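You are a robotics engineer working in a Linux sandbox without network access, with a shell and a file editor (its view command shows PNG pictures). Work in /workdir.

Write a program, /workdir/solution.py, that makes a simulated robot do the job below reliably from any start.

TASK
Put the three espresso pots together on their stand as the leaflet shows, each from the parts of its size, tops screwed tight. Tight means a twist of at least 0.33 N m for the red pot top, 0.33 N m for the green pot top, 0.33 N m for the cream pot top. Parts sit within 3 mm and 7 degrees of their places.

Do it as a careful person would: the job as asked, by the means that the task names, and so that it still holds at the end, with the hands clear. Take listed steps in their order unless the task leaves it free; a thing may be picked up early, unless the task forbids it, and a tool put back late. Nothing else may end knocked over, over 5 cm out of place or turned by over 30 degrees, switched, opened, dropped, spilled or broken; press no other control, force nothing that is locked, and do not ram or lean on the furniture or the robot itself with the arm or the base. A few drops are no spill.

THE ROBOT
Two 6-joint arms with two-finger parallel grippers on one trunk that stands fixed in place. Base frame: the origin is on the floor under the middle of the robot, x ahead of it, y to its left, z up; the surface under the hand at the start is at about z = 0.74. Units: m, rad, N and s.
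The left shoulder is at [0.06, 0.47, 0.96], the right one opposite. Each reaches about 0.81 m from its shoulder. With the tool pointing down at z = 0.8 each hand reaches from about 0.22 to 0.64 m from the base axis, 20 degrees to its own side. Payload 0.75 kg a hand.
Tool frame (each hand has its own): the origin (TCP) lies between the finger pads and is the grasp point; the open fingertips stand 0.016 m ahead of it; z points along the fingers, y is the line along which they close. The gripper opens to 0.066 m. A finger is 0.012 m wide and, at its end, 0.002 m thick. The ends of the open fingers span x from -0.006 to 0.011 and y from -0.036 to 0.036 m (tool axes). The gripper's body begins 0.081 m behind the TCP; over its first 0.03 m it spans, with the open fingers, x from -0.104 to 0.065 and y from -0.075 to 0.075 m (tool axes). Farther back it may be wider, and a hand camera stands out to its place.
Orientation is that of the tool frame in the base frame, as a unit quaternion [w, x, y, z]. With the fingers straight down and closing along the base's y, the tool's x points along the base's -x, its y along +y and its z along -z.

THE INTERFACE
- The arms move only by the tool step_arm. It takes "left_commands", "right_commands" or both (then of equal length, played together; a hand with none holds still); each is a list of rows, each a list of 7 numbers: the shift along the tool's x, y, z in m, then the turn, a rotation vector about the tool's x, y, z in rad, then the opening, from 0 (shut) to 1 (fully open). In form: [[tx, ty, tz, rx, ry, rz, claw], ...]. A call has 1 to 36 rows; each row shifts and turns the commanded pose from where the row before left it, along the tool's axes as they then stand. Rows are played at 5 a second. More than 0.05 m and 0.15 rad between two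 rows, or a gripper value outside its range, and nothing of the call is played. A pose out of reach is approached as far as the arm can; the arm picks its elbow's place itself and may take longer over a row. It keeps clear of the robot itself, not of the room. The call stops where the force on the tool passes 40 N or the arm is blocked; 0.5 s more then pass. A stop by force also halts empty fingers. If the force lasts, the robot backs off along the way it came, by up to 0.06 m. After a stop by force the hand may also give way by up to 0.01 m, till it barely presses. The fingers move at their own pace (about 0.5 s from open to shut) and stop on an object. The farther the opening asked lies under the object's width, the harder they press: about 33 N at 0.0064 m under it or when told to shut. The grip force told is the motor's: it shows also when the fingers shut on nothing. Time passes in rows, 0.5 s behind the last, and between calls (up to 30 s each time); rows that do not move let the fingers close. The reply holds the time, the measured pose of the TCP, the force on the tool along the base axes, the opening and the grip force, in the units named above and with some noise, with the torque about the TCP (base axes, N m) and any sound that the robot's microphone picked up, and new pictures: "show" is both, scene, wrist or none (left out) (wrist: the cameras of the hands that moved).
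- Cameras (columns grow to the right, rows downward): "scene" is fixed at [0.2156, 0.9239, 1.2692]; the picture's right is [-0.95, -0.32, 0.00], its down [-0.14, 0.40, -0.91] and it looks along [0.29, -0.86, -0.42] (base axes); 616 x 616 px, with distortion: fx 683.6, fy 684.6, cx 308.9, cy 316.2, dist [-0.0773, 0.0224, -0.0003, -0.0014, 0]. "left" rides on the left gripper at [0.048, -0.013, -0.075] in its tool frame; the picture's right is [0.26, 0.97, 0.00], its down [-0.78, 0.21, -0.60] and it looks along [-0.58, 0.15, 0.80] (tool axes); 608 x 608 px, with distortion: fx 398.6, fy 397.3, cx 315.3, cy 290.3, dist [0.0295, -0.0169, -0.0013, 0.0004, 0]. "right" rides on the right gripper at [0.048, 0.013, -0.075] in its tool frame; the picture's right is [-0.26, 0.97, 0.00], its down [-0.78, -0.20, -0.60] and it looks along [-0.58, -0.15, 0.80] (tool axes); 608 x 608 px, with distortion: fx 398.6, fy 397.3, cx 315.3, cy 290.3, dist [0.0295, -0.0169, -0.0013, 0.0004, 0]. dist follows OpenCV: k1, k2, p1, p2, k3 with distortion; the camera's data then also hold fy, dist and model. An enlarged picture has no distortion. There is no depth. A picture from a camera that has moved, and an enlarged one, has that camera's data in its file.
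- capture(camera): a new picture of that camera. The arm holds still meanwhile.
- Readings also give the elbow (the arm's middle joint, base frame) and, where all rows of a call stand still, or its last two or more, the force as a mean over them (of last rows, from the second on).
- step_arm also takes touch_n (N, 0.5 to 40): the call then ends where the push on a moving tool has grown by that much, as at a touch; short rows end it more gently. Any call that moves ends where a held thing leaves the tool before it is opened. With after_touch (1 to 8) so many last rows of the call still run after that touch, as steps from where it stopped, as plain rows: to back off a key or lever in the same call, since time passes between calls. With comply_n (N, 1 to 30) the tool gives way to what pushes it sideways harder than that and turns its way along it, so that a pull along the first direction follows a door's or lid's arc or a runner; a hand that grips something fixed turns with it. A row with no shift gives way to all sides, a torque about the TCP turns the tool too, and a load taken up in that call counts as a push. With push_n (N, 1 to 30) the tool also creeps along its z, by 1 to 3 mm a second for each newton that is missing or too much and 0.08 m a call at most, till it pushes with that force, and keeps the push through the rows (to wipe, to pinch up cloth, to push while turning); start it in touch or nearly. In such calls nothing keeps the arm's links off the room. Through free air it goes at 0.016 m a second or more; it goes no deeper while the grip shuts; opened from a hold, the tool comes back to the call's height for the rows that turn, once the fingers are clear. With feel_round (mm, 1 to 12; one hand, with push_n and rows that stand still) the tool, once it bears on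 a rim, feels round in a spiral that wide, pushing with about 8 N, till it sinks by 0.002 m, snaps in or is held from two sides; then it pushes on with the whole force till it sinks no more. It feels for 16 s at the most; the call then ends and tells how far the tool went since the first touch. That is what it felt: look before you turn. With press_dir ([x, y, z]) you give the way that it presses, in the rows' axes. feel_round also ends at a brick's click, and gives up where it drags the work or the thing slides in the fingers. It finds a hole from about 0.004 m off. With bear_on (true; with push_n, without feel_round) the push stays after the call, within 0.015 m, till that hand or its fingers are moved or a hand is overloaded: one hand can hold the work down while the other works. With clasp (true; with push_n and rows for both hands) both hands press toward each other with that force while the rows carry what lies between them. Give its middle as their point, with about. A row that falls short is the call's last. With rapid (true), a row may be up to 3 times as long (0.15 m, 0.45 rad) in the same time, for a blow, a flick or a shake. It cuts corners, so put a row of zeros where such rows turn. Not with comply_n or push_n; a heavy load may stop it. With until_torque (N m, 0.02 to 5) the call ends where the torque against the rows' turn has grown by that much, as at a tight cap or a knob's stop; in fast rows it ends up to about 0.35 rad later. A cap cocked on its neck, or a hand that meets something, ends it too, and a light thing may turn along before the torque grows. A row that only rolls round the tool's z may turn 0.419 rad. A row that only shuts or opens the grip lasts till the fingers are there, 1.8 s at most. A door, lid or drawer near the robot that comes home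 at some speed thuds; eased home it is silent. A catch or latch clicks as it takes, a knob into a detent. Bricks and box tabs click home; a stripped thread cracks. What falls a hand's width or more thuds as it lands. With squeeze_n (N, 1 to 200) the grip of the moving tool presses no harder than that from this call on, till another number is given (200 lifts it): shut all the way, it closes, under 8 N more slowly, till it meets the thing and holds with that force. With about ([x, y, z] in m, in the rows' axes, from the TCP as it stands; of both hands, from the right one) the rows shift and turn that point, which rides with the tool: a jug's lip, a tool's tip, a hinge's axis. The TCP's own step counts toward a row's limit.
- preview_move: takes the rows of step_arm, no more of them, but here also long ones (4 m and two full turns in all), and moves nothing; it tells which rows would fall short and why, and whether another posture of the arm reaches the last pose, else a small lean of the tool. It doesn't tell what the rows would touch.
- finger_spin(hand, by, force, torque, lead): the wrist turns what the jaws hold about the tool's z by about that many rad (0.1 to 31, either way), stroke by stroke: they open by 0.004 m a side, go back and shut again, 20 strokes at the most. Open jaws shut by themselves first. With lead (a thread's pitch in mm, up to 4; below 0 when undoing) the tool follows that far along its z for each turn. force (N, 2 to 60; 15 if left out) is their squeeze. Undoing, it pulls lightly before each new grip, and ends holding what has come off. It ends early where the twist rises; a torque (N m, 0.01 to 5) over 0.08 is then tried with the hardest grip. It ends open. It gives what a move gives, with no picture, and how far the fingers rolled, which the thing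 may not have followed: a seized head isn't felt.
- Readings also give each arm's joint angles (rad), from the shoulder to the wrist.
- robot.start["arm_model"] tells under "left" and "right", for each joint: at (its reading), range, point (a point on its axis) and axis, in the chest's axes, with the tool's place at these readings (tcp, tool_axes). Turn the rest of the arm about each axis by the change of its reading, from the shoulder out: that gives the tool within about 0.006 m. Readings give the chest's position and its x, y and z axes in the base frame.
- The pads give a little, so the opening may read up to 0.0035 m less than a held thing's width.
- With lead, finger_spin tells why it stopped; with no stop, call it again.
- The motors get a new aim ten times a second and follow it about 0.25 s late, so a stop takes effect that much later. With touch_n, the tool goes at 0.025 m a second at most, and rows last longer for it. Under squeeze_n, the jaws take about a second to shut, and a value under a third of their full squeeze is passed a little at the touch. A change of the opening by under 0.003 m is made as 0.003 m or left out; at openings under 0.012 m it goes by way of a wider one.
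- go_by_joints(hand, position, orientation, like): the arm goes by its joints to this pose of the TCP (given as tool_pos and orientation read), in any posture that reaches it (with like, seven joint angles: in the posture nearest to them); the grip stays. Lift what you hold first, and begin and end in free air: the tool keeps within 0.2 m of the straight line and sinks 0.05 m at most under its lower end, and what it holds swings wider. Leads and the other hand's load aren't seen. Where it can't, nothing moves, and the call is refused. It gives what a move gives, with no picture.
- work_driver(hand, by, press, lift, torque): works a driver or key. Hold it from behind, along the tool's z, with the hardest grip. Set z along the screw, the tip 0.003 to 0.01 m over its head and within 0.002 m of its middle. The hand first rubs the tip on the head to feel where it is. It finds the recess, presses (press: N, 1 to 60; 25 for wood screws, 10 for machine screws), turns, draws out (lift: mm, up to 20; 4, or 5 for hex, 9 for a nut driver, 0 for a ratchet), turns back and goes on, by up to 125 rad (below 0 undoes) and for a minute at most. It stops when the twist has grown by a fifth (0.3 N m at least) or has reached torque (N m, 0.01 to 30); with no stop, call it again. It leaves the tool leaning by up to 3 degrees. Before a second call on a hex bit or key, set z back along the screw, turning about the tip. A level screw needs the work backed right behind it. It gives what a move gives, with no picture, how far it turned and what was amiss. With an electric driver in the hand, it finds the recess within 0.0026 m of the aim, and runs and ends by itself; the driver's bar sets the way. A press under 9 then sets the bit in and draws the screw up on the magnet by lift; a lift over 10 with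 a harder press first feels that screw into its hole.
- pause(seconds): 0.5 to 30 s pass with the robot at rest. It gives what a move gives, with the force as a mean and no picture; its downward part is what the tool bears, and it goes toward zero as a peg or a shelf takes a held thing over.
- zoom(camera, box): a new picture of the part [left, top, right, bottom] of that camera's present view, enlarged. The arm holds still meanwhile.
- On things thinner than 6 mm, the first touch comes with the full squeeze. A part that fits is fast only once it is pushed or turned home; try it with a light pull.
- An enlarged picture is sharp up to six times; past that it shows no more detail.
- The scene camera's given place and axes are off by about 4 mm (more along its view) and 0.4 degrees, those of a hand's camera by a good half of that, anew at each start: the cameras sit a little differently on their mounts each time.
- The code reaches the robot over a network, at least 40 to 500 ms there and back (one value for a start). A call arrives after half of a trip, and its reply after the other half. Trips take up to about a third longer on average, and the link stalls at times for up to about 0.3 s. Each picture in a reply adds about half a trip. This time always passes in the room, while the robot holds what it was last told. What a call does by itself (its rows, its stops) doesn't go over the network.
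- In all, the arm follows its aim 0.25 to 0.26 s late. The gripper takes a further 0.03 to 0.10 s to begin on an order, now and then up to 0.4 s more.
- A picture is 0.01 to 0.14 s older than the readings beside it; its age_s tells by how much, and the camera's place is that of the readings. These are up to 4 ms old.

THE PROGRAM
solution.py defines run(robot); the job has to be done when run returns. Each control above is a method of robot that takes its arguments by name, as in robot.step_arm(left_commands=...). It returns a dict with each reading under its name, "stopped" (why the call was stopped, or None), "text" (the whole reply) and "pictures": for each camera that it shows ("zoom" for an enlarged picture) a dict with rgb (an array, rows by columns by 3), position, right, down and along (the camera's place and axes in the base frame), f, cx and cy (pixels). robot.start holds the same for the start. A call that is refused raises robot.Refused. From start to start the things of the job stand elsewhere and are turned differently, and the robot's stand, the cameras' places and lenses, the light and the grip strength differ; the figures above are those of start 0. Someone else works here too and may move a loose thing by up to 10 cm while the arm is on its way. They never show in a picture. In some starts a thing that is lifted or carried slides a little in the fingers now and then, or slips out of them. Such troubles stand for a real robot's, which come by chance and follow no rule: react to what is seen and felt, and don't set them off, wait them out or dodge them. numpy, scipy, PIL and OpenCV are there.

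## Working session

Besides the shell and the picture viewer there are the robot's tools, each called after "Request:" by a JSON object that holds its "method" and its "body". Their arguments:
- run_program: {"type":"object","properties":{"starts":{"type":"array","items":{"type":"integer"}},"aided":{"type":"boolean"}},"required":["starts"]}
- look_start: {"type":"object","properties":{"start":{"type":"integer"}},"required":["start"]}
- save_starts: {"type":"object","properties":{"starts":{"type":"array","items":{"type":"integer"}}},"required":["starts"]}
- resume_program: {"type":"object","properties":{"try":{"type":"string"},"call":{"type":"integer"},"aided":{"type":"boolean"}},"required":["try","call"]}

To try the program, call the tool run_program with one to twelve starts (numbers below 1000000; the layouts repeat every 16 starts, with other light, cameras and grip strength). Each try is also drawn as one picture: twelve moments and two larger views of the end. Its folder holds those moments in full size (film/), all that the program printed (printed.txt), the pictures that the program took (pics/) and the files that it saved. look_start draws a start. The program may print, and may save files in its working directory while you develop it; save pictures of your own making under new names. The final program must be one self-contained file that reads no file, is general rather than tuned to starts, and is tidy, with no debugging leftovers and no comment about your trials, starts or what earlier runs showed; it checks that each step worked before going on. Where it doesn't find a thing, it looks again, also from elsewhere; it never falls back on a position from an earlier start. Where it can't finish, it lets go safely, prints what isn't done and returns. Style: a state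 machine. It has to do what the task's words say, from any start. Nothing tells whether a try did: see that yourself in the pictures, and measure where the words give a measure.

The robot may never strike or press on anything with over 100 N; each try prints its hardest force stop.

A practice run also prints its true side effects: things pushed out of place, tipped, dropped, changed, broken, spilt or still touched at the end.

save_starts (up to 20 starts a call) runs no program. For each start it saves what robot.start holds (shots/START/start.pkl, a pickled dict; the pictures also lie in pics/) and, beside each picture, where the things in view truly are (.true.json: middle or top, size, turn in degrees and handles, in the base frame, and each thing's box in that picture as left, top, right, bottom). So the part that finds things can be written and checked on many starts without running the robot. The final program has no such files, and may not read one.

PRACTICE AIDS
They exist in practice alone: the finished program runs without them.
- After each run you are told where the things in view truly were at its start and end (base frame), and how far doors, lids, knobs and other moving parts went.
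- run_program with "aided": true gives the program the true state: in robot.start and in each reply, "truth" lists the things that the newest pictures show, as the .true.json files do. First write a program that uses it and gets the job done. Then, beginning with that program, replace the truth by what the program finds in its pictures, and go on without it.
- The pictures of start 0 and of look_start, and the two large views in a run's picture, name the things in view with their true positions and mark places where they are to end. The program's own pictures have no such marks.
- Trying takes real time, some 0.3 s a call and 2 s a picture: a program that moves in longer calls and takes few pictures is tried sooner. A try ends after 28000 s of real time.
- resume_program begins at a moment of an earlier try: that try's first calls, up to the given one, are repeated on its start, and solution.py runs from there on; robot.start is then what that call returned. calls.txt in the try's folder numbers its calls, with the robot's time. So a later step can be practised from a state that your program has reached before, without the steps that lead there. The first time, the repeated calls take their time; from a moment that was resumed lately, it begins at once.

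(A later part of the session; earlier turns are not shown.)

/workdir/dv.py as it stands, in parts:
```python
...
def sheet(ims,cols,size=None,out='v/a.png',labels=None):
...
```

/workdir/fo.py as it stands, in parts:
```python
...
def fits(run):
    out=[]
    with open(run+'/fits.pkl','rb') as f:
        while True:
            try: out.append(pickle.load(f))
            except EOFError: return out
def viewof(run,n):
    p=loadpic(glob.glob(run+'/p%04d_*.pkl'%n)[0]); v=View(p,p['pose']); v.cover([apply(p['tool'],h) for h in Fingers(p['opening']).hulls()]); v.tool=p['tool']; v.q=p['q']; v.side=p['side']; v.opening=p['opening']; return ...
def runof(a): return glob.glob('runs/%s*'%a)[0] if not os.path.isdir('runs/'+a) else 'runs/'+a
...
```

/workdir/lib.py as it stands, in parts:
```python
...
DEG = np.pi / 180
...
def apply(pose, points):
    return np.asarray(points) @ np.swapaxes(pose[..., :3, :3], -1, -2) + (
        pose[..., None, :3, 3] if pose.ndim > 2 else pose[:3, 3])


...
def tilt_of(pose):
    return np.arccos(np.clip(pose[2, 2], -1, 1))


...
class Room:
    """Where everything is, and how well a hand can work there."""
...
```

```bash
cd /workdir && cat runs/041_start0/dev.txt | cut -c1-170 | head -330; cat fo.py
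```

```text
0   calibrate
36   survey
      cpu 23 s
      missing [] bare 10
77 == approach small boiler left cost 0.09 final True pitch 0.25 at [530.5, 221.5, 747.6]
      examined 79 small boiler n211 sup 0.57 [-1.2, 0.1, 1.8] tilt 0.4
79   take
      open 44.8 of 45.3
88   carry
      held_fit 90 small boiler n192 sup 0.51 [0.5, -0.2, -0.2] tilt 0.2
      seat_fit 91 ring n70 sup 0.80 [0.0, 0.2, 0.3] tilt 0.0
91   lower
      held_fit 93 small boiler n191 sup 0.52 [-0.1, 0.0, -0.1] tilt 0.2
      sink 94 99 [1.5, -2.2, 2.4] q [-0.94  0.79  1.2   0.01  0.94  0.08]
101   verify
      examined 103 small boiler n211 sup 0.51 [1.3, -1.6, 0.1] tilt 0.2
      seat_fit 103 ring n36 sup 0.40 [0.2, -0.1, 0.0] tilt 0.0
      offset [1.1, -1.5, 0.1] choose True TRUE [0.7, -1.1, 0.0] tilt 0 yaw 179.0 (0)
103 == approach medium boiler left cost 2.47 final True pitch 1.05 at [773.6, 247.0, 740.4]
      examined 105 medium boiler n159 sup 0.61 [0.2, -0.7, 0.2] tilt 0.6
105   take
      unsettled 108 113 [-1.4, 0.6, 0.8, 3.0, 9.5, 1.3]
      open 53.4 of 53.3
116   carry
      held_fit 118 medium boiler n160 sup 0.53 [3.9, -2.5, -1.0] tilt 1.6
      seat_fit 119 ring n20 sup 0.62 [0.5, -0.1, 0.1] tilt 0.0
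119   lower
      held_fit 121 medium boiler n158 sup 0.53 [-0.1, 0.3, 0.1] tilt 0.2
      sink 123 126 [1.8, -0.1, 7.3] q [-1.11  0.99  1.07  1.25  0.46 -1.47]
128   verify
      examined 130 medium boiler n181 sup 0.40 [-2.2, -0.5, 1.9] tilt 2.8
      seat_fit 130 ring n8 sup 0.15 [1.2, 1.0, 0.2] tilt 0.0
      offset [-2.2, -0.5, 1.9] choose False TRUE [-1.9, 0.9, 2.0] tilt 3 yaw 82.0 (0)
130 == approach medium boiler right cost 0.02 final True pitch 0.10 at [450.6, -125.4, 754.0]
      examined 133 medium boiler n207 sup 0.53 [0.1, 2.0, 0.1] tilt 3.2
133   take
      open 52.8 of 53.3
141   carry
      held_fit 143 medium boiler n177 sup 0.45 [1.3, 1.1, 0.4] tilt 1.8
      seat_fit 144 ring n56 sup 0.73 [-0.8, -0.0, 0.1] tilt 0.0
144   lower
      held_fit 146 medium boiler n176 sup 0.43 [-0.0, 0.0, 0.1] tilt 0.3
      sink 147 152 [0.0, 0.5, 1.6] q [0.7  0.76 1.22 0.05 1.21 0.04]
154   verify
      examined 156 medium boiler n197 sup 0.50 [-0.7, 1.7, 0.5] tilt 0.7
      seat_fit 156 ring n5 sup 0.33 [-0.3, 0.4, -0.0] tilt 0.0
      offset [-0.4, 1.3, 0.5] choose True TRUE [-1.9, 1.9, 0.0] tilt 0 yaw 73.0 (0)
156 == approach large boiler left cost 0.81 final True pitch 0.75 at [369.6, 269.5, 748.8]
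      examined 159 large boiler n197 sup 0.46 [-0.2, -1.1, -0.9] tilt 1.1
159   take
      open 61.0 of 61.3
168   carry
      held_fit 170 large boiler n142 sup 0.62 [-0.1, 0.5, -0.8] tilt 1.3
      seat_fit 171 ring n20 sup 0.66 [0.2, -0.2, 0.0] tilt 0.0
171   lower
      held_fit 173 large boiler n142 sup 0.62 [0.1, 0.1, 0.0] tilt 0.4
      unsettled 173 181 [0.4, 1.7, 1.2, 3.1, 2.2, 5.9]
      sink 181 185 [0.4, -0.7, 1.5] q [-0.78  0.89  1.13 -0.28  0.41  0.42]
187   verify
      examined 189 large boiler n194 sup 0.46 [-0.8, 1.6, 1.1] tilt 1.2
      seat_fit 189 ring n24 sup 0.45 [-0.3, 0.1, 0.6] tilt 0.0
      offset [-0.5, 1.5, 0.5] choose True TRUE [-1.2, 0.2, 0.0] tilt 0 yaw -106.0 (0)
189 == approach small basket right cost 0.68 final True pitch 0.70 at [725.8, -337.9, 736.7]
      examined 192 small basket n178 sup 0.52 [-3.1, 1.0, 4.7] tilt 0.1
192   take
      open 42.8 of 44.0
200   carry
      held_fit 202 small basket n163 sup 0.41 [-1.3, -0.9, 0.7] tilt 2.7
      seat_fit 203 small boiler n181 sup 0.54 [-0.0, -0.0, 1.1] tilt 0.0
203   lower
      held_fit 205 small basket n162 sup 0.43 [0.6, 0.1, -0.1] tilt 1.0
      sink 206 214 [0.3, 1.0, 1.9] q [ 1.1   0.72  1.49 -0.99  0.69  1.64]
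216   verify
      examined 218 small basket n60 sup 0.85 [-0.1, 1.9, -1.6] tilt 0.2
      seat_fit 218 small boiler n99 sup 0.39 [-0.6, 0.9, -0.3] tilt 0.0
      offset [0.5, 1.0, -1.4] choose True TRUE [-1.0, 1.0, -0.5] tilt 0 yaw -42.0 (0)
218 == approach medium basket right cost 0.48 final True pitch 0.70 at [722.6, -420.6, 739.6]
      examined 220 medium basket n176 sup 0.58 [-1.4, -0.4, 2.2] tilt 0.8
220   take
      open 50.5 of 52.0
226   carry
      !! recover stopped in row 13 (right hand): the held thing left the tool; the commanded pose is now the measured one open 23.9
227   recover
      !! locate None open 0.2
230   locate
      cpu 8 s
236   survey
      cpu 40 s
      missing [] bare 18
318 == approach medium basket left cost 4.99 final False pitch 1.50 at [640.1, 662.8, 746.1]
      examined 321 medium basket n117 sup 0.33 [3.6, -5.5, 0.3] tilt 67.7
      !! locate None open 65.9
321   locate
      cpu 9 s
327 == approach medium basket left cost 5.83 final False pitch 1.80 at [681.5, 631.7, 746.1]
      examined 329 medium basket n117 sup 0.27 [-14.0, 5.9, 0.9] tilt 67.0
      !! locate None open 65.9
329   locate
      cpu 10 s
335   survey
      cpu 41 s
      missing [] bare 26
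417 == approach large basket right cost 1.08 final True pitch 0.85 at [765.3, -573.4, 739.2]
      examined 420 large basket n179 sup 0.57 [2.7, 0.7, 1.9] tilt 0.5
420   take
      open 59.5 of 60.0
428   carry
      held_fit 430 large basket n167 sup 0.58 [0.4, 1.1, -0.0] tilt 1.2
      seat_fit 431 large boiler n100 sup 0.42 [0.5, -0.4, 0.3] tilt 0.0
431   lower
      held_fit 433 large basket n169 sup 0.48 [0.3, 0.6, -0.1] tilt 0.4
      sink 434 443 [0.5, 0.9, 4.8] q [ 0.64  0.79  1.32  0.97  0.5  -1.25]
445   verify
      examined 447 large basket n174 sup 0.30 [1.9, -4.9, 8.7] tilt 15.4
      !! locate None open 65.9
      offset [0.5, 1.0, -1.4] locate False TRUE [-2.0, -6.0, 11.5] tilt 20 yaw 178.0 (0)
447   locate
      cpu 9 s
454   survey
      cpu 60 s
      missing [] bare 25
536 == approach large basket left cost 1.59 final True pitch 1.20 at [348.5, 88.6, 748.3]
      examined 538 large basket n230 sup 0.18 [1.7, -0.6, -1.7] tilt 69.3
      !! locate None open 65.9
538   locate
      cpu 10 s
544   survey
      cpu 50 s
      missing ['large basket'] bare 27
626 == approach small gasket right cost 0.16 final True pitch 0.35 at [468.6, -349.5, 753.6]
      examined 629 small gasket n96 sup 0.84 [-0.5, 0.7, 0.6] tilt 0.3
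629   take
      open 4.6 of 4.5
636   carry
      held_fit 638 small gasket n26 sup 0.37 [4.2, 5.5, -1.1] tilt 10.8
      seat_fit 639 small basket n105 sup 0.59 [-0.2, -0.4, 0.1] tilt 0.0
639   lower
      held_fit 641 small gasket n41 sup 0.43 [-3.9, -4.6, -2.3] tilt 10.7
      unsettled 641 649 [0.2, 0.0, 3.2, 150.0, -70.1, -41.8]
      sink 649 651 [0.1, -0.3, 0.4] q [ 0.9   0.86  1.01  0.02  1.15 -0.05]
653   verify
      examined 655 small gasket n120 sup 0.60 [-0.9, -3.8, 1.8] tilt 8.3
      seat_fit 655 small basket n34 sup 0.67 [0.1, -0.1, -0.1] tilt 0.0
      offset [-1.0, -3.7, 2.0] centre False TRUE [-1.0, -4.0, 2.8] tilt 7 yaw -62.0 (0)
655   centre
      unsettled 658 663 [-0.1, -0.2, 1.0, 17.7, 24.4, 16.8]
666   verify
      examined 668 small gasket n120 sup 0.69 [-4.3, 2.9, 0.2] tilt 10.9
      seat_fit 668 small basket n32 sup 0.58 [-0.7, 0.6, -0.5] tilt 0.0
      offset [-4.6, -1.3, 2.7] centre False TRUE [-5.0, -1.0, 2.8] tilt 9 yaw -52.0 (0)
668   centre
      unsettled 673 678 [0.8, -0.8, 0.5, -26.9, -24.5, -14.4]
681   verify
      examined 683 small gasket n120 sup 0.67 [1.4, 0.0, 0.6] tilt 6.9
      seat_fit 683 small basket n35 sup 0.77 [0.5, -0.8, -0.2] tilt 0.0
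      offset [-3.7, -0.6, 3.4] centre False TRUE [-4.0, -1.0, 2.8] tilt 8 yaw -53.0 (0)
683   centre
694   verify
      examined 696 small gasket n120 sup 0.70 [2.0, -0.8, -1.1] tilt 4.5
      seat_fit 696 small basket n60 sup 0.72 [-1.7, 0.4, 0.4] tilt 0.0
      offset [-0.1, -1.7, 1.9] centre False TRUE [0.0, -2.0, 1.8] tilt 4 yaw -48.0 (0)
696   centre
702   verify
      examined 704 small gasket n120 sup 0.63 [0.4, -0.8, -0.9] tilt 0.4
      seat_fit 704 small basket n60 sup 0.76 [0.5, -1.7, -0.1] tilt 0.0
      offset [-0.2, -0.8, 1.1] choose True TRUE [0.0, -1.0, 0.8] tilt 0 yaw -48.0 (0)
704 == approach small disc right cost 0.19 final True pitch 0.35 at [386.2, -435.5, 751.1]
      examined 706 small disc n60 sup 0.84 [1.0, 1.8, 1.2] tilt 0.3
706 == approach small disc right cost 0.19 final True pitch 0.35 at [387.2, -433.7, 752.3]
      examined 708 small disc n60 sup 0.82 [-0.1, -3.1, 0.1] tilt 0.3
708 == approach small disc right cost 0.19 final True pitch 0.35 at [387.1, -436.8, 752.4]
      examined 710 small disc n60 sup 0.85 [0.2, 3.0, -0.2] tilt 0.2
710 == approach small disc right cost 0.19 final True pitch 0.35 at [387.2, -433.8, 752.2]
      examined 712 small disc n60 sup 0.82 [-0.0, -3.0, -0.1] tilt 0.3
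712   take
      open 43.3 of 45.0
719   carry
      held_fit 721 small disc n46 sup 0.70 [0.7, 0.7, -1.1] tilt 0.9
      seat_fit 722 small basket n60 sup 0.69 [0.4, 0.3, 0.1] tilt 0.0
722   lower
      held_fit 724 small disc n47 sup 0.79 [0.5, 0.4, -0.6] tilt 0.5
      unsettled 724 732 [-1.0, 0.7, 3.3, 0.5, 6.5, -3.0]
      sink 732 735 [1.0, 0.7, 2.4] q [ 0.93  0.75  1.26  0.03  0.84 -0.01]
737   verify
      examined 739 small disc n60 sup 0.72 [-1.0, -1.3, 2.7] tilt 2.0
      seat_fit 739 small basket n25 sup 0.35 [-3.9, -3.5, -0.3] tilt 0.0
      offset [2.9, 2.2, 3.0] centre False TRUE [-1.0, 0.0, 1.0] tilt 0 yaw -84.0 (0)
739   centre
746   verify
      examined 748 small disc n55 sup 0.58 [4.2, 4.6, 10.4] tilt 1.9
      seat_fit 748 small basket n0 sup 0.00 [0.0, 0.0, 0.0] tilt 0.0
      offset [7.1, 6.8, 13.3] choose False TRUE [0.0, 0.0, 1.0] tilt 0 yaw -82.0 (0)
748 == approach small disc left cost 0.10 final True pitch 0.30 at [408.8, 9.7, 816.2]
      examined 751 small disc n60 sup 0.69 [-5.5, 0.0, -10.9] tilt 3.3
751   take
      unsettled 754 759 [-1.0, 0.5, -0.7, -7.4, -2.1, 8.0]
      open 43.9 of 45.0
762   carry
      held_fit 764 small disc n46 sup 0.73 [1.6, -2.2, -0.5] tilt 1.2
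      seat_fit 765 small basket n51 sup 0.25 [-0.1, 4.7, 0.1] tilt 0.0
      !! recover None open 43.9
765   recover
768   carry
      held_fit 770 small disc n47 sup 0.74 [0.3, -0.3, -0.1] tilt 0.6
      seat_fit 771 small basket n61 sup 0.51 [3.6, 4.6, 0.2] tilt 0.0
771   lower
      held_fit 773 small disc n47 sup 0.76 [0.1, -0.2, -0.2] tilt 0.5
      sink 781 785 [-0.7, -0.3, -0.6] q [-0.93  0.73  1.28 -0.02  0.89  0.11]
787   verify
      examined 789 small disc n60 sup 0.85 [2.5, -0.8, 0.6] tilt 3.7
      seat_fit 789 small basket n17 sup 0.15 [-2.7, -0.4, -0.1] tilt 0.0
      offset [2.5, -0.8, 0.6] centre False TRUE [2.0, 0.0, 3.0] tilt 4 yaw -88.0 (0)
789   centre
795   verify
      examined 797 small disc n33 sup 0.70 [-2.0, 0.3, 0.3] tilt 12.7
      seat_fit 797 small basket n27 sup 0.28 [-1.2, -3.4, -0.0] tilt 0.0
      offset [0.4, -0.5, 0.9] centre False TRUE [0.0, 0.0, 1.0] tilt 0 yaw -87.0 (0)
797   centre
804   verify
      examined 806 small disc n57 sup 0.66 [4.1, -0.1, 7.3] tilt 15.2
      seat_fit 806 small basket n11 sup 0.07 [-4.3, -1.4, 0.2] tilt 0.0
      offset [4.5, -0.5, 8.2] choose False TRUE [0.0, 0.0, 1.0] tilt 0 yaw -87.0 (0)
806 == approach small disc right cost 0.17 final True pitch 0.35 at [409.8, 6.9, 811.2]
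      examined 809 small disc n60 sup 0.79 [-3.3, 1.0, -8.0] tilt 0.5
809 == approach small disc left cost 0.10 final True pitch 0.30 at [406.5, 7.9, 803.2]
      examined 812 small disc n60 sup 0.85 [0.2, -1.6, -0.7] tilt 0.1
812   take
      open 43.9 of 45.0
823   carry
      held_fit 825 small disc n47 sup 0.74 [0.6, -0.4, 1.0] tilt 1.8
      seat_fit 826 small basket n50 sup 0.60 [1.5, -0.1, -0.0] tilt 0.0
826   lower
      held_fit 828 small disc n47 sup 0.81 [0.1, -0.0, -0.1] tilt 0.4
      sink 829 833 [-0.3, -0.4, 0.2] q [-0.93  0.74  1.27  0.    0.89  0.18]
835   verify
      examined 837 small disc n60 sup 0.82 [0.1, -0.5, -0.4] tilt 0.1
      seat_fit 837 small basket n16 sup 0.12 [-3.1, -2.0, 0.0] tilt 0.0
      offset [0.1, -0.5, -0.4] choose True TRUE [0.0, 1.0, 1.0] tilt 0 yaw -92.0 (0)
837 == approach small top left cost 0.09 final True pitch 0.18 at [382.2, 392.8, 743.4]
      examined 839 small top n74 sup 0.69 [2.8, 1.0, 3.8] tilt 0.3
839   take
      open 3.0 of 2.6
846   carry
      held_fit 848 small top n111 sup 0.60 [-0.5, 0.2, 1.0] tilt 1.1
      seat_fit 849 small boiler n90 sup 0.50 [0.3, 1.1, 0.3] tilt 0.0
849   lower
      held_fit 851 small top n109 sup 0.62 [-0.1, -0.0, 0.1] tilt 0.5
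      unsettled 851 859 [-0.1, 0.1, 4.4, 1.4, -16.5, -44.6]
      sink 859 862 [-0.2, -0.1, 8.3] q [-0.89  0.67  1.21 -0.01  1.13 -0.83]
864   verify
      examined 866 small top n164 sup 0.76 [0.9, -0.2, -3.2] tilt 0.2
      seat_fit 866 small boiler n50 sup 0.23 [-1.8, 3.4, -0.0] tilt 0.0
      offset [0.9, -0.2, -3.2] choose True TRUE [-9.0, 2.0, -0.0] tilt 0 yaw 163.0 (0)
866 == enter small top
      examined 868 small top n196 sup 0.73 [1.8, 0.3, 0.5] tilt 0.3
      unsettled 871 876 [0.2, -0.1, 1.7, -3.4, 10.4, -7.6]
      way left [0.12 0.4  0.49] span 28.5 of 37.2 q [-1.    0.68  1.28  0.3   0.89 -0.67]
      twists [0.13, 0.14, 0.14, 0.15, 0.17, 0.12, 0.11, 0.1, 0.11, 0.11, 0.14, 0.2, 0.11, 0.49, 0.54] turned 14.6
984   leave
      examined 987 small top n156 sup 0.81 [-3.6, -1.6, 1.4] tilt 0.4
      seat_fit 987 small boiler n27 sup 0.30 [2.5, 2.8, -0.1] tilt 0.0
      offset [-4.0, -4.2, -7.3] choose True TRUE [5.0, 8.0, -5.0] tilt 0 yaw 62.0 (0)
987 == approach small lid right cost 0.20 final True pitch 0.40 at [575.1, -542.6, 739.6]
      examined 990 small lid n130 sup 0.62 [-1.6, -0.7, -0.3] tilt 0.9
990   take
      open 13.9 of 15.0
1000   carry
      held_fit 1002 small lid n67 sup 0.59 [-0.7, 0.0, 0.4] tilt 0.9
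      seat_fit 1003 small top n124 sup 0.59 [0.8, 1.4, 0.7] tilt 0.0
1003   lower
      held_fit 1005 small lid n68 sup 0.60 [-0.1, 0.0, 0.2] tilt 0.1
      sink 1010 1013 [0.3, -0.5, 6.6] q [ 0.95  0.65  1.22 -0.06  0.95  0.22]
1015   verify
      examined 1017 small lid n134 sup 0.59 [-2.2, -0.9, 1.3] tilt 0.7
      seat_fit 1017 small top n32 sup 0.58 [0.5, 0.6, 0.1] tilt 0.0
      offset [-2.7, -1.5, 1.2] choose False TRUE [-5.0, -8.0, -0.5] tilt 0 yaw -44.0 (0)
1017 == approach small lid left cost 0.14 final True pitch 0.35 at [403.5, 7.2, 851.9]
      examined 1020 small lid n121 sup 0.52 [0.4, 1.8, -0.9] tilt 0.4
1020   take
      unsettled 1024 1029 [0.8, -1.7, 0.7, -19.5, -3.7, -8.1]
      open 13.9 of 15.0
1032   carry
      held_fit 1034 small lid n70 sup 0.52 [-0.3, 0.6, 0.3] tilt 1.6
      seat_fit 1035 small top n163 sup 0.68 [1.0, 0.3, -0.6] tilt 0.1
1035   lower
      held_fit 1037 small lid n69 sup 0.56 [-0.1, -0.1, 0.3] tilt 0.1
      unsettled 1037 1045 [1.4, -0.5, 2.4, -6.8, -1.2, -6.2]
      sink 1045 1048 [1.6, -0.8, 6.3] q [-0.96  0.6   1.29  0.1   0.93 -0.16]
1050   verify
      examined 1052 small lid n138 sup 0.59 [-2.9, -0.2, 1.7] tilt 0.5
      seat_fit 1052 small top n48 sup 0.66 [0.1, -1.8, 0.1] tilt 0.1
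      offset [-3.0, 1.6, 1.6] choose False TRUE [-5.0, -8.0, -0.5] tilt 0 yaw -45.0 (0)
1052 == approach small lid left cost 0.14 final True pitch 0.35 at [404.2, 8.8, 851.8]
      examined 1054 small lid n138 sup 0.56 [-0.0, -0.1, -0.8] tilt 0.5
1054   take
      open 13.9 of 15.0
1059   carry
      held_fit 1061 small lid n70 sup 0.36 [-0.2, -0.1, -0.1] tilt 1.0
      seat_fit 1062 small top n144 sup 0.72 [0.2, 1.9, -0.5] tilt 0.2
1062   lower
      held_fit 1064 small lid n70 sup 0.52 [-0.0, 0.1, 0.0] tilt 0.7
      sink 1069 1073 [0.2, -1.6, 3.2] q [-0.95  0.61  1.29  0.07  0.91 -0.1 ]
1075   verify
      examined 1077 small lid n135 sup 0.53 [-2.0, -0.9, 0.8] tilt 0.0
      seat_fit 1077 small top n20 sup 0.57 [0.3, -1.6, 0.1] tilt 0.2
      offset [-2.2, 0.7, 0.7] choose False TRUE [-4.0, -8.0, -0.5] tilt 0 yaw -42.0 (0)
1077 == approach small lid left cost 0.15 final True pitch 0.35 at [405.3, 8.3, 850.5]
      examined 1079 small lid n135 sup 0.56 [-0.3, 0.2, 0.6] tilt 0.6
1079   take
      open 13.9 of 15.0
1090   carry
      held_fit 1092 small lid n75 sup 0.54 [-0.4, 0.5, 0.2] tilt 1.7
      seat_fit 1093 small top n154 sup 0.71 [0.4, 0.8, 0.5] tilt 0.3
1093   lower
      held_fit 1095 small lid n74 sup 0.59 [-0.0, 0.0, 0.1] tilt 0.2
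      sink 1096 1099 [0.6, -1.2, 6.4] q [-0.95  0.61  1.27  0.09  0.95 -0.17]
1101   verify
      examined 1103 small lid n132 sup 0.62 [-3.0, -0.5, 0.5] tilt 0.6
      seat_fit 1103 small top n2 sup 0.17 [-1.8, -1.4, -0.0] tilt 0.3
      offset [-3.0, -0.5, 0.5] choose False TRUE [-4.0, -9.0, -0.5] tilt 0 yaw -46.0 (0)
1103 == approach small lid left cost 0.14 final True pitch 0.35 at [404.9, 7.8, 850.7]
      examined 1105 small lid n138 sup 0.56 [0.2, -0.1, 0.1] tilt 0.3
1105   take
      open 13.9 of 15.0
1113   carry
      held_fit 1115 small lid n73 sup 0.53 [-0.6, 0.8, 0.3] tilt 1.9
      seat_fit 1116 small top n148 sup 0.77 [0.2, -0.4, -0.5] tilt 0.3
1116   lower
      held_fit 1118 small lid n74 sup 0.59 [-0.0, -0.1, 0.1] tilt 0.3
      sink 1119 1123 [0.5, -0.5, 6.8] q [-0.95  0.6   1.29  0.09  0.92 -0.17]
"""fo.py RUN n n n ... : pictures with the logged fits drawn in"""
from dv import *
def fits(run):
    out=[]
    with open(run+'/fits.pkl','rb') as f:
        while True:
            try: out.append(pickle.load(f))
            except EOFError: return out
def viewof(run,n):
    p=loadpic(glob.glob(run+'/p%04d_*.pkl'%n)[0]); v=View(p,p['pose']); v.cover([apply(p['tool'],h) for h in Fingers(p['opening']).hulls()]); v.tool=p['tool']; v.q=p['q']; v.side=p['side']; v.opening=p['opening']; return v
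def runof(a): return glob.glob('runs/%s*'%a)[0] if not os.path.isdir('runs/'+a) else 'runs/'+a
def overlay(run,n,F):
    v=viewof(run,n); im=v.rgb.copy()
    for (m,kind,nm,before,pose,sup,loc) in F:
        if m==n and len(loc[0]):
            for u in v.project(apply(pose,loc[0])): cv2.circle(im,(int(u[0]*16),int(u[1]*16)),22,(255,0,255) if kind=='seat_fit' else (0,90,255),-1,cv2.LINE_AA,4)
    return im
if __name__=='__main__':
    ims=[];lab=[]
    for a in sys.argv[1:]:
        if '_' in a: run=runof(a); F=fits(run); continue
        ims.append(overlay(run,int(a),F)); lab.append(run[5:]+' '+a)
    n=len(ims); c=2 if n<=2 else 3 if n<=6 else 4 if n<=12 else 5
    sheet(ims,c,min(608,1500//c),labels=lab)
```

View /workdir/start0/pics/000_scene.png

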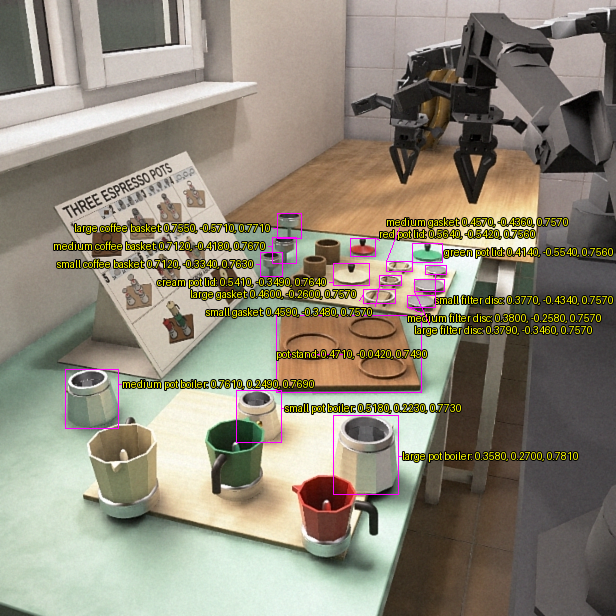

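```bash
cd /workdir && python3 fo.py 041_ 638 641 655 668 704 724 739 748 837 866 987 1017
```

```text
(no output)
```

View /workdir/v/a.png

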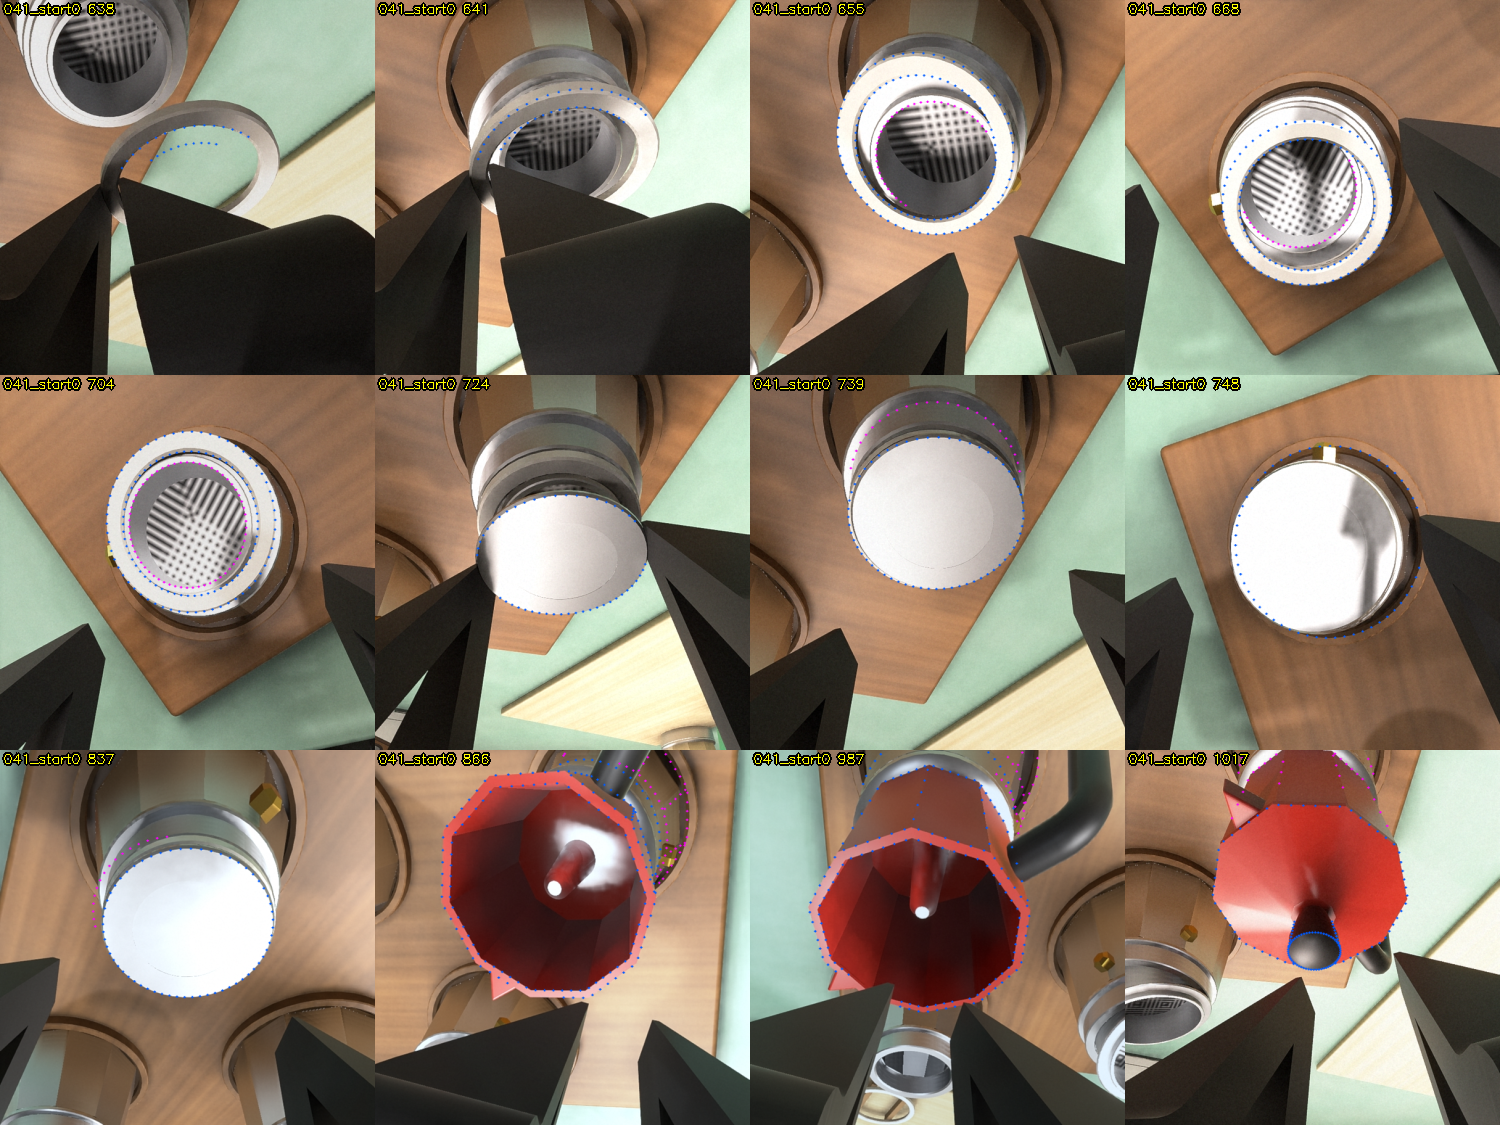

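```bash
cd /workdir && cat > bias.py <<'EOF'
"""bias.py RUN...: fitted heights against truth"""
from fo import *
import json, collections
SZ={'small':0,'medium':1,'large':2,'red':0,'green':1,'cream':2}
def truths(run):
    T={}
    for l in open(run+'/log.jsonl'):
        d=json.loads(l)
        if d.get('truth'): T[d['n']]={(t['name'].split()[-1],SZ.get(t['name'].split()[0])):t for t in d['truth']}
    return T
if __name__=='__main__':
  R=Room()
  P={p.name:p for p in R.parts.values()}
  for a in sys.argv[1:]:
    run=runof(a); T=truths(run)
    for (n,kind,nm,before,pose,sup,loc) in fits(run):
        if nm=='ring' or sup<0.4: continue
        p=P[nm]; t=T.get(n,{}).get((nm.split()[1],p.size))
        if t is None or t.get('tilt',0)>1: continue
        c=apply(pose,[0,0,p.shape.height/2])*1e3
        print(n,kind[:4],nm,'n',len(loc[0]),'sup %.2f'%sup,'dz %.1f'%(c[2]-t['centre'][2]*1e3),'z %.1f'%(pose[2,3]*1e3),'tilt %.1f'%(tilt_of(pose)/DEG),t['size'][2] if n<0 else '')
EOF
python3 bias.py 041_ | sort -k3,4 -s | cut -c1-80 | column -c 200; python3 - <<'EOF'
import json
for l in open('/workdir/runs/041_start0/log.jsonl'):
    d=json.loads(l)
    if d['n'] in (837,987,1017):
        for t in d['truth']:
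            if 'small' in t['name'] or 'red' in t['name'] or 'stand' in t['name']: print(d['n'],t['name'],t['centre'],t['size'],t.get('yaw'))
EOF
```

```text
837 pot stand [0.471, -0.042, 0.749] [0.25, 0.217, 0.018] -71.0
837 small pot boiler [0.396, 0.009, 0.777] [0.061, 0.064, 0.05] -178.0
837 small coffee basket [0.395, 0.008, 0.783] [0.044, 0.044, 0.046] -35.0
837 small gasket [0.395, 0.009, 0.805] [0.045, 0.045, 0.004] -48.0
837 small filter disc [0.395, 0.009, 0.806] [0.045, 0.045, 0.004] -92.0
837 red pot lid [0.564, -0.542, 0.756] [0.062, 0.059, 0.033] -92.0
837 red pot top [0.361, 0.393, 0.779] [0.096, 0.061, 0.063] 179.0
987 pot stand [0.47, -0.041, 0.749] [0.25, 0.217, 0.018] -71.0
987 small pot boiler [0.393, 0.009, 0.777] [0.061, 0.064, 0.05] 95.0
987 small coffee basket [0.393, 0.009, 0.783] [0.044, 0.044, 0.046] -121.0
987 small filter disc [0.392, 0.009, 0.806] [0.045, 0.045, 0.004] 177.0
987 red pot lid [0.564, -0.542, 0.756] [0.062, 0.059, 0.033] -92.0
987 red pot top [0.398, 0.017, 0.825] [0.096, 0.061, 0.063] 62.0
1017 pot stand [0.47, -0.041, 0.749] [0.25, 0.217, 0.018] -71.0
1017 small pot boiler [0.394, 0.009, 0.777] [0.061, 0.064, 0.05] 95.0
1017 small coffee basket [0.394, 0.009, 0.783] [0.044, 0.044, 0.046] -121.0
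1017 small filter disc [0.393, 0.009, 0.806] [0.045, 0.045, 0.004] 178.0
1017 red pot lid [0.393, 0.009, 0.867] [0.062, 0.059, 0.033] -44.0
1017 red pot top [0.398, 0.017, 0.825] [0.096, 0.061, 0.063] 62.0bash: column: command not found
```

```bash
cd /workdir && python3 bias.py 041_ | sort -k3,4 -s | cut -c1-80 | paste - - | head -50
```

```text
420 exam large basket n 179 sup 0.57 dz 1.2 z 741.2 tilt 0.5 	430 held large basket n 167 sup 0.58 dz 1.9 z 846.9 tilt 1.2 
433 held large basket n 169 sup 0.48 dz 2.3 z 790.3 tilt 0.4 	159 exam large boiler n 197 sup 0.46 dz -0.0 z 748.0 tilt 1.1 
170 held large boiler n 142 sup 0.62 dz -0.1 z 784.9 tilt 1.3 	173 held large boiler n 142 sup 0.62 dz 0.3 z 761.3 tilt 0.4 
189 exam large boiler n 194 sup 0.46 dz 1.2 z 753.2 tilt 1.2 	431 seat large boiler n 100 sup 0.42 dz 1.4 z 753.4 tilt 0.0 
220 exam medium basket n 176 sup 0.58 dz 1.8 z 741.8 tilt 0.8 	105 exam medium boiler n 159 sup 0.61 dz 0.6 z 740.6 tilt 0.6 
118 held medium boiler n 160 sup 0.53 dz 0.2 z 781.2 tilt 1.6 	121 held medium boiler n 158 sup 0.53 dz 0.2 z 766.2 tilt 0.2 
156 exam medium boiler n 197 sup 0.50 dz 0.7 z 752.7 tilt 0.7 	192 exam small basket n 178 sup 0.52 dz 1.4 z 741.4 tilt 0.1 
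218 exam small basket n 60 sup 0.85 dz 0.4 z 760.4 tilt 0.2 	639 seat small basket n 105 sup 0.59 dz 0.5 z 760.5 tilt 0.0 
655 seat small basket n 34 sup 0.67 dz 0.3 z 760.3 tilt 0.0 	668 seat small basket n 32 sup 0.58 dz -0.1 z 759.9 tilt 0.0 
683 seat small basket n 35 sup 0.77 dz -0.3 z 759.7 tilt 0.0 	696 seat small basket n 60 sup 0.72 dz 0.1 z 760.1 tilt 0.0 
704 seat small basket n 60 sup 0.76 dz -0.0 z 760.0 tilt 0.0 	722 seat small basket n 60 sup 0.69 dz 0.1 z 760.1 tilt 0.0 
771 seat small basket n 61 sup 0.51 dz 0.0 z 760.0 tilt 0.0 	826 seat small basket n 50 sup 0.60 dz 0.0 z 760.0 tilt 0.0 
79 exam small boiler n 211 sup 0.57 dz 1.3 z 749.3 tilt 0.4 	90 held small boiler n 192 sup 0.51 dz 0.9 z 808.9 tilt 0.2 
93 held small boiler n 191 sup 0.52 dz 1.2 z 766.3 tilt 0.2 	103 exam small boiler n 211 sup 0.51 dz 0.4 z 752.4 tilt 0.2 
203 seat small boiler n 181 sup 0.54 dz 1.5 z 753.5 tilt 0.0 	849 seat small boiler n 90 sup 0.50 dz 1.2 z 753.2 tilt 0.0 
706 exam small disc n 60 sup 0.84 dz -2.7 z 752.3 tilt 0.3 	708 exam small disc n 60 sup 0.82 dz -2.6 z 752.4 tilt 0.3 
710 exam small disc n 60 sup 0.85 dz -2.8 z 752.2 tilt 0.2 	712 exam small disc n 60 sup 0.82 dz -2.9 z 752.1 tilt 0.3 
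721 held small disc n 46 sup 0.70 dz 0.4 z 836.4 tilt 0.9 	724 held small disc n 47 sup 0.79 dz 0.1 z 814.1 tilt 0.5 
739 exam small disc n 60 sup 0.72 dz 1.8 z 805.8 tilt 2.0 	748 exam small disc n 55 sup 0.58 dz 12.2 z 816.2 tilt 1.9 
751 exam small disc n 60 sup 0.69 dz 1.3 z 805.3 tilt 3.3 	764 held small disc n 46 sup 0.73 dz -0.1 z 834.9 tilt 1.2 
770 held small disc n 47 sup 0.74 dz 0.7 z 840.7 tilt 0.6 	773 held small disc n 47 sup 0.76 dz 0.3 z 810.3 tilt 0.5 
797 exam small disc n 33 sup 0.70 dz -0.1 z 803.9 tilt 12.7 	806 exam small disc n 57 sup 0.66 dz 7.2 z 811.2 tilt 15.2 
809 exam small disc n 60 sup 0.79 dz -0.8 z 803.2 tilt 0.5 	812 exam small disc n 60 sup 0.85 dz -1.5 z 802.5 tilt 0.1 
828 held small disc n 47 sup 0.81 dz -0.9 z 813.1 tilt 0.4 	837 exam small disc n 60 sup 0.82 dz -1.4 z 802.6 tilt 0.1 
629 exam small gasket n 96 sup 0.84 dz -1.0 z 754.2 tilt 0.3 	704 exam small gasket n 120 sup 0.63 dz 0.3 z 803.6 tilt 0.4 
990 exam small lid n 130 sup 0.62 dz -0.2 z 739.3 tilt 0.9 	1002 held small lid n 67 sup 0.59 dz 1.6 z 886.1 tilt 0.9 
1005 held small lid n 68 sup 0.60 dz 1.8 z 862.3 tilt 0.1 	1017 exam small lid n 134 sup 0.59 dz 1.4 z 851.9 tilt 0.7 
1020 exam small lid n 121 sup 0.52 dz 0.4 z 850.9 tilt 0.4 	1034 held small lid n 70 sup 0.52 dz 1.2 z 884.7 tilt 1.6 
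1052 exam small lid n 138 sup 0.59 dz 1.3 z 851.8 tilt 0.5 	1054 exam small lid n 138 sup 0.56 dz 0.6 z 851.1 tilt 0.5 
1064 held small lid n 70 sup 0.52 dz 1.9 z 855.4 tilt 0.7 	1077 exam small lid n 135 sup 0.53 dz 0.0 z 850.5 tilt 0.0 
1079 exam small lid n 135 sup 0.56 dz 0.6 z 851.1 tilt 0.6 	1092 held small lid n 75 sup 0.54 dz 1.7 z 882.3 tilt 1.7 
1103 exam small lid n 132 sup 0.62 dz 0.2 z 850.7 tilt 0.6 	1105 exam small lid n 138 sup 0.56 dz 0.4 z 850.9 tilt 0.3 
1115 held small lid n 73 sup 0.53 dz 1.1 z 883.6 tilt 1.9 	1127 exam small lid n 138 sup 0.63 dz 0.7 z 851.2 tilt 0.6 
1129 exam small lid n 138 sup 0.55 dz 0.4 z 850.9 tilt 0.4 	1139 held small lid n 67 sup 0.51 dz 2.8 z 884.3 tilt 1.2 
1142 held small lid n 67 sup 0.54 dz 1.9 z 860.4 tilt 0.5 	1162 held small lid n 68 sup 0.65 dz 1.7 z 885.2 tilt 0.6 
1165 held small lid n 66 sup 0.65 dz 2.1 z 860.6 tilt 0.2 	1181 exam small lid n 128 sup 0.61 dz -0.2 z 850.3 tilt 0.5 
839 exam small top n 74 sup 0.69 dz -0.8 z 747.2 tilt 0.3 	848 held small top n 111 sup 0.60 dz 0.1 z 865.1 tilt 1.1 
851 held small top n 109 sup 0.62 dz -0.3 z 812.7 tilt 0.5 	866 exam small top n 164 sup 0.76 dz -2.0 z 797.0 tilt 0.2 
868 exam small top n 196 sup 0.73 dz -1.5 z 797.5 tilt 0.3 	987 exam small top n 156 sup 0.81 dz -1.1 z 792.9 tilt 0.4 
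1003 seat small top n 124 sup 0.59 dz -0.4 z 793.6 tilt 0.0 	1017 seat small top n 32 sup 0.58 dz -0.3 z 793.7 tilt 0.0 
1035 seat small top n 163 sup 0.68 dz -0.9 z 793.1 tilt 0.1 	1052 seat small top n 48 sup 0.66 dz -0.8 z 793.2 tilt 0.1 
1062 seat small top n 144 sup 0.72 dz -1.3 z 792.7 tilt 0.2 	1077 seat small top n 20 sup 0.57 dz -1.2 z 792.8 tilt 0.2 
1093 seat small top n 154 sup 0.71 dz -0.7 z 793.3 tilt 0.3 	1116 seat small top n 148 sup 0.77 dz -1.2 z 792.8 tilt 0.3 
1127 seat small top n 47 sup 0.69 dz -1.2 z 792.8 tilt 0.3 	1140 seat small top n 147 sup 0.75 dz 0.5 z 794.5 tilt 0.4 
1163 seat small top n 136 sup 0.80 dz -1.3 z 792.7 tilt 0.4 	
```

```bash
cd /workdir && python3 - <<'EOF'
from fo import *
run=runof('041_start0')
ims=[viewof(run,n).rgb for n in (1017,1002,990,1052)]
sheet(ims,2,608,labels=['1017','1002','990','1052'])
EOF
```

```text
(no output)
```

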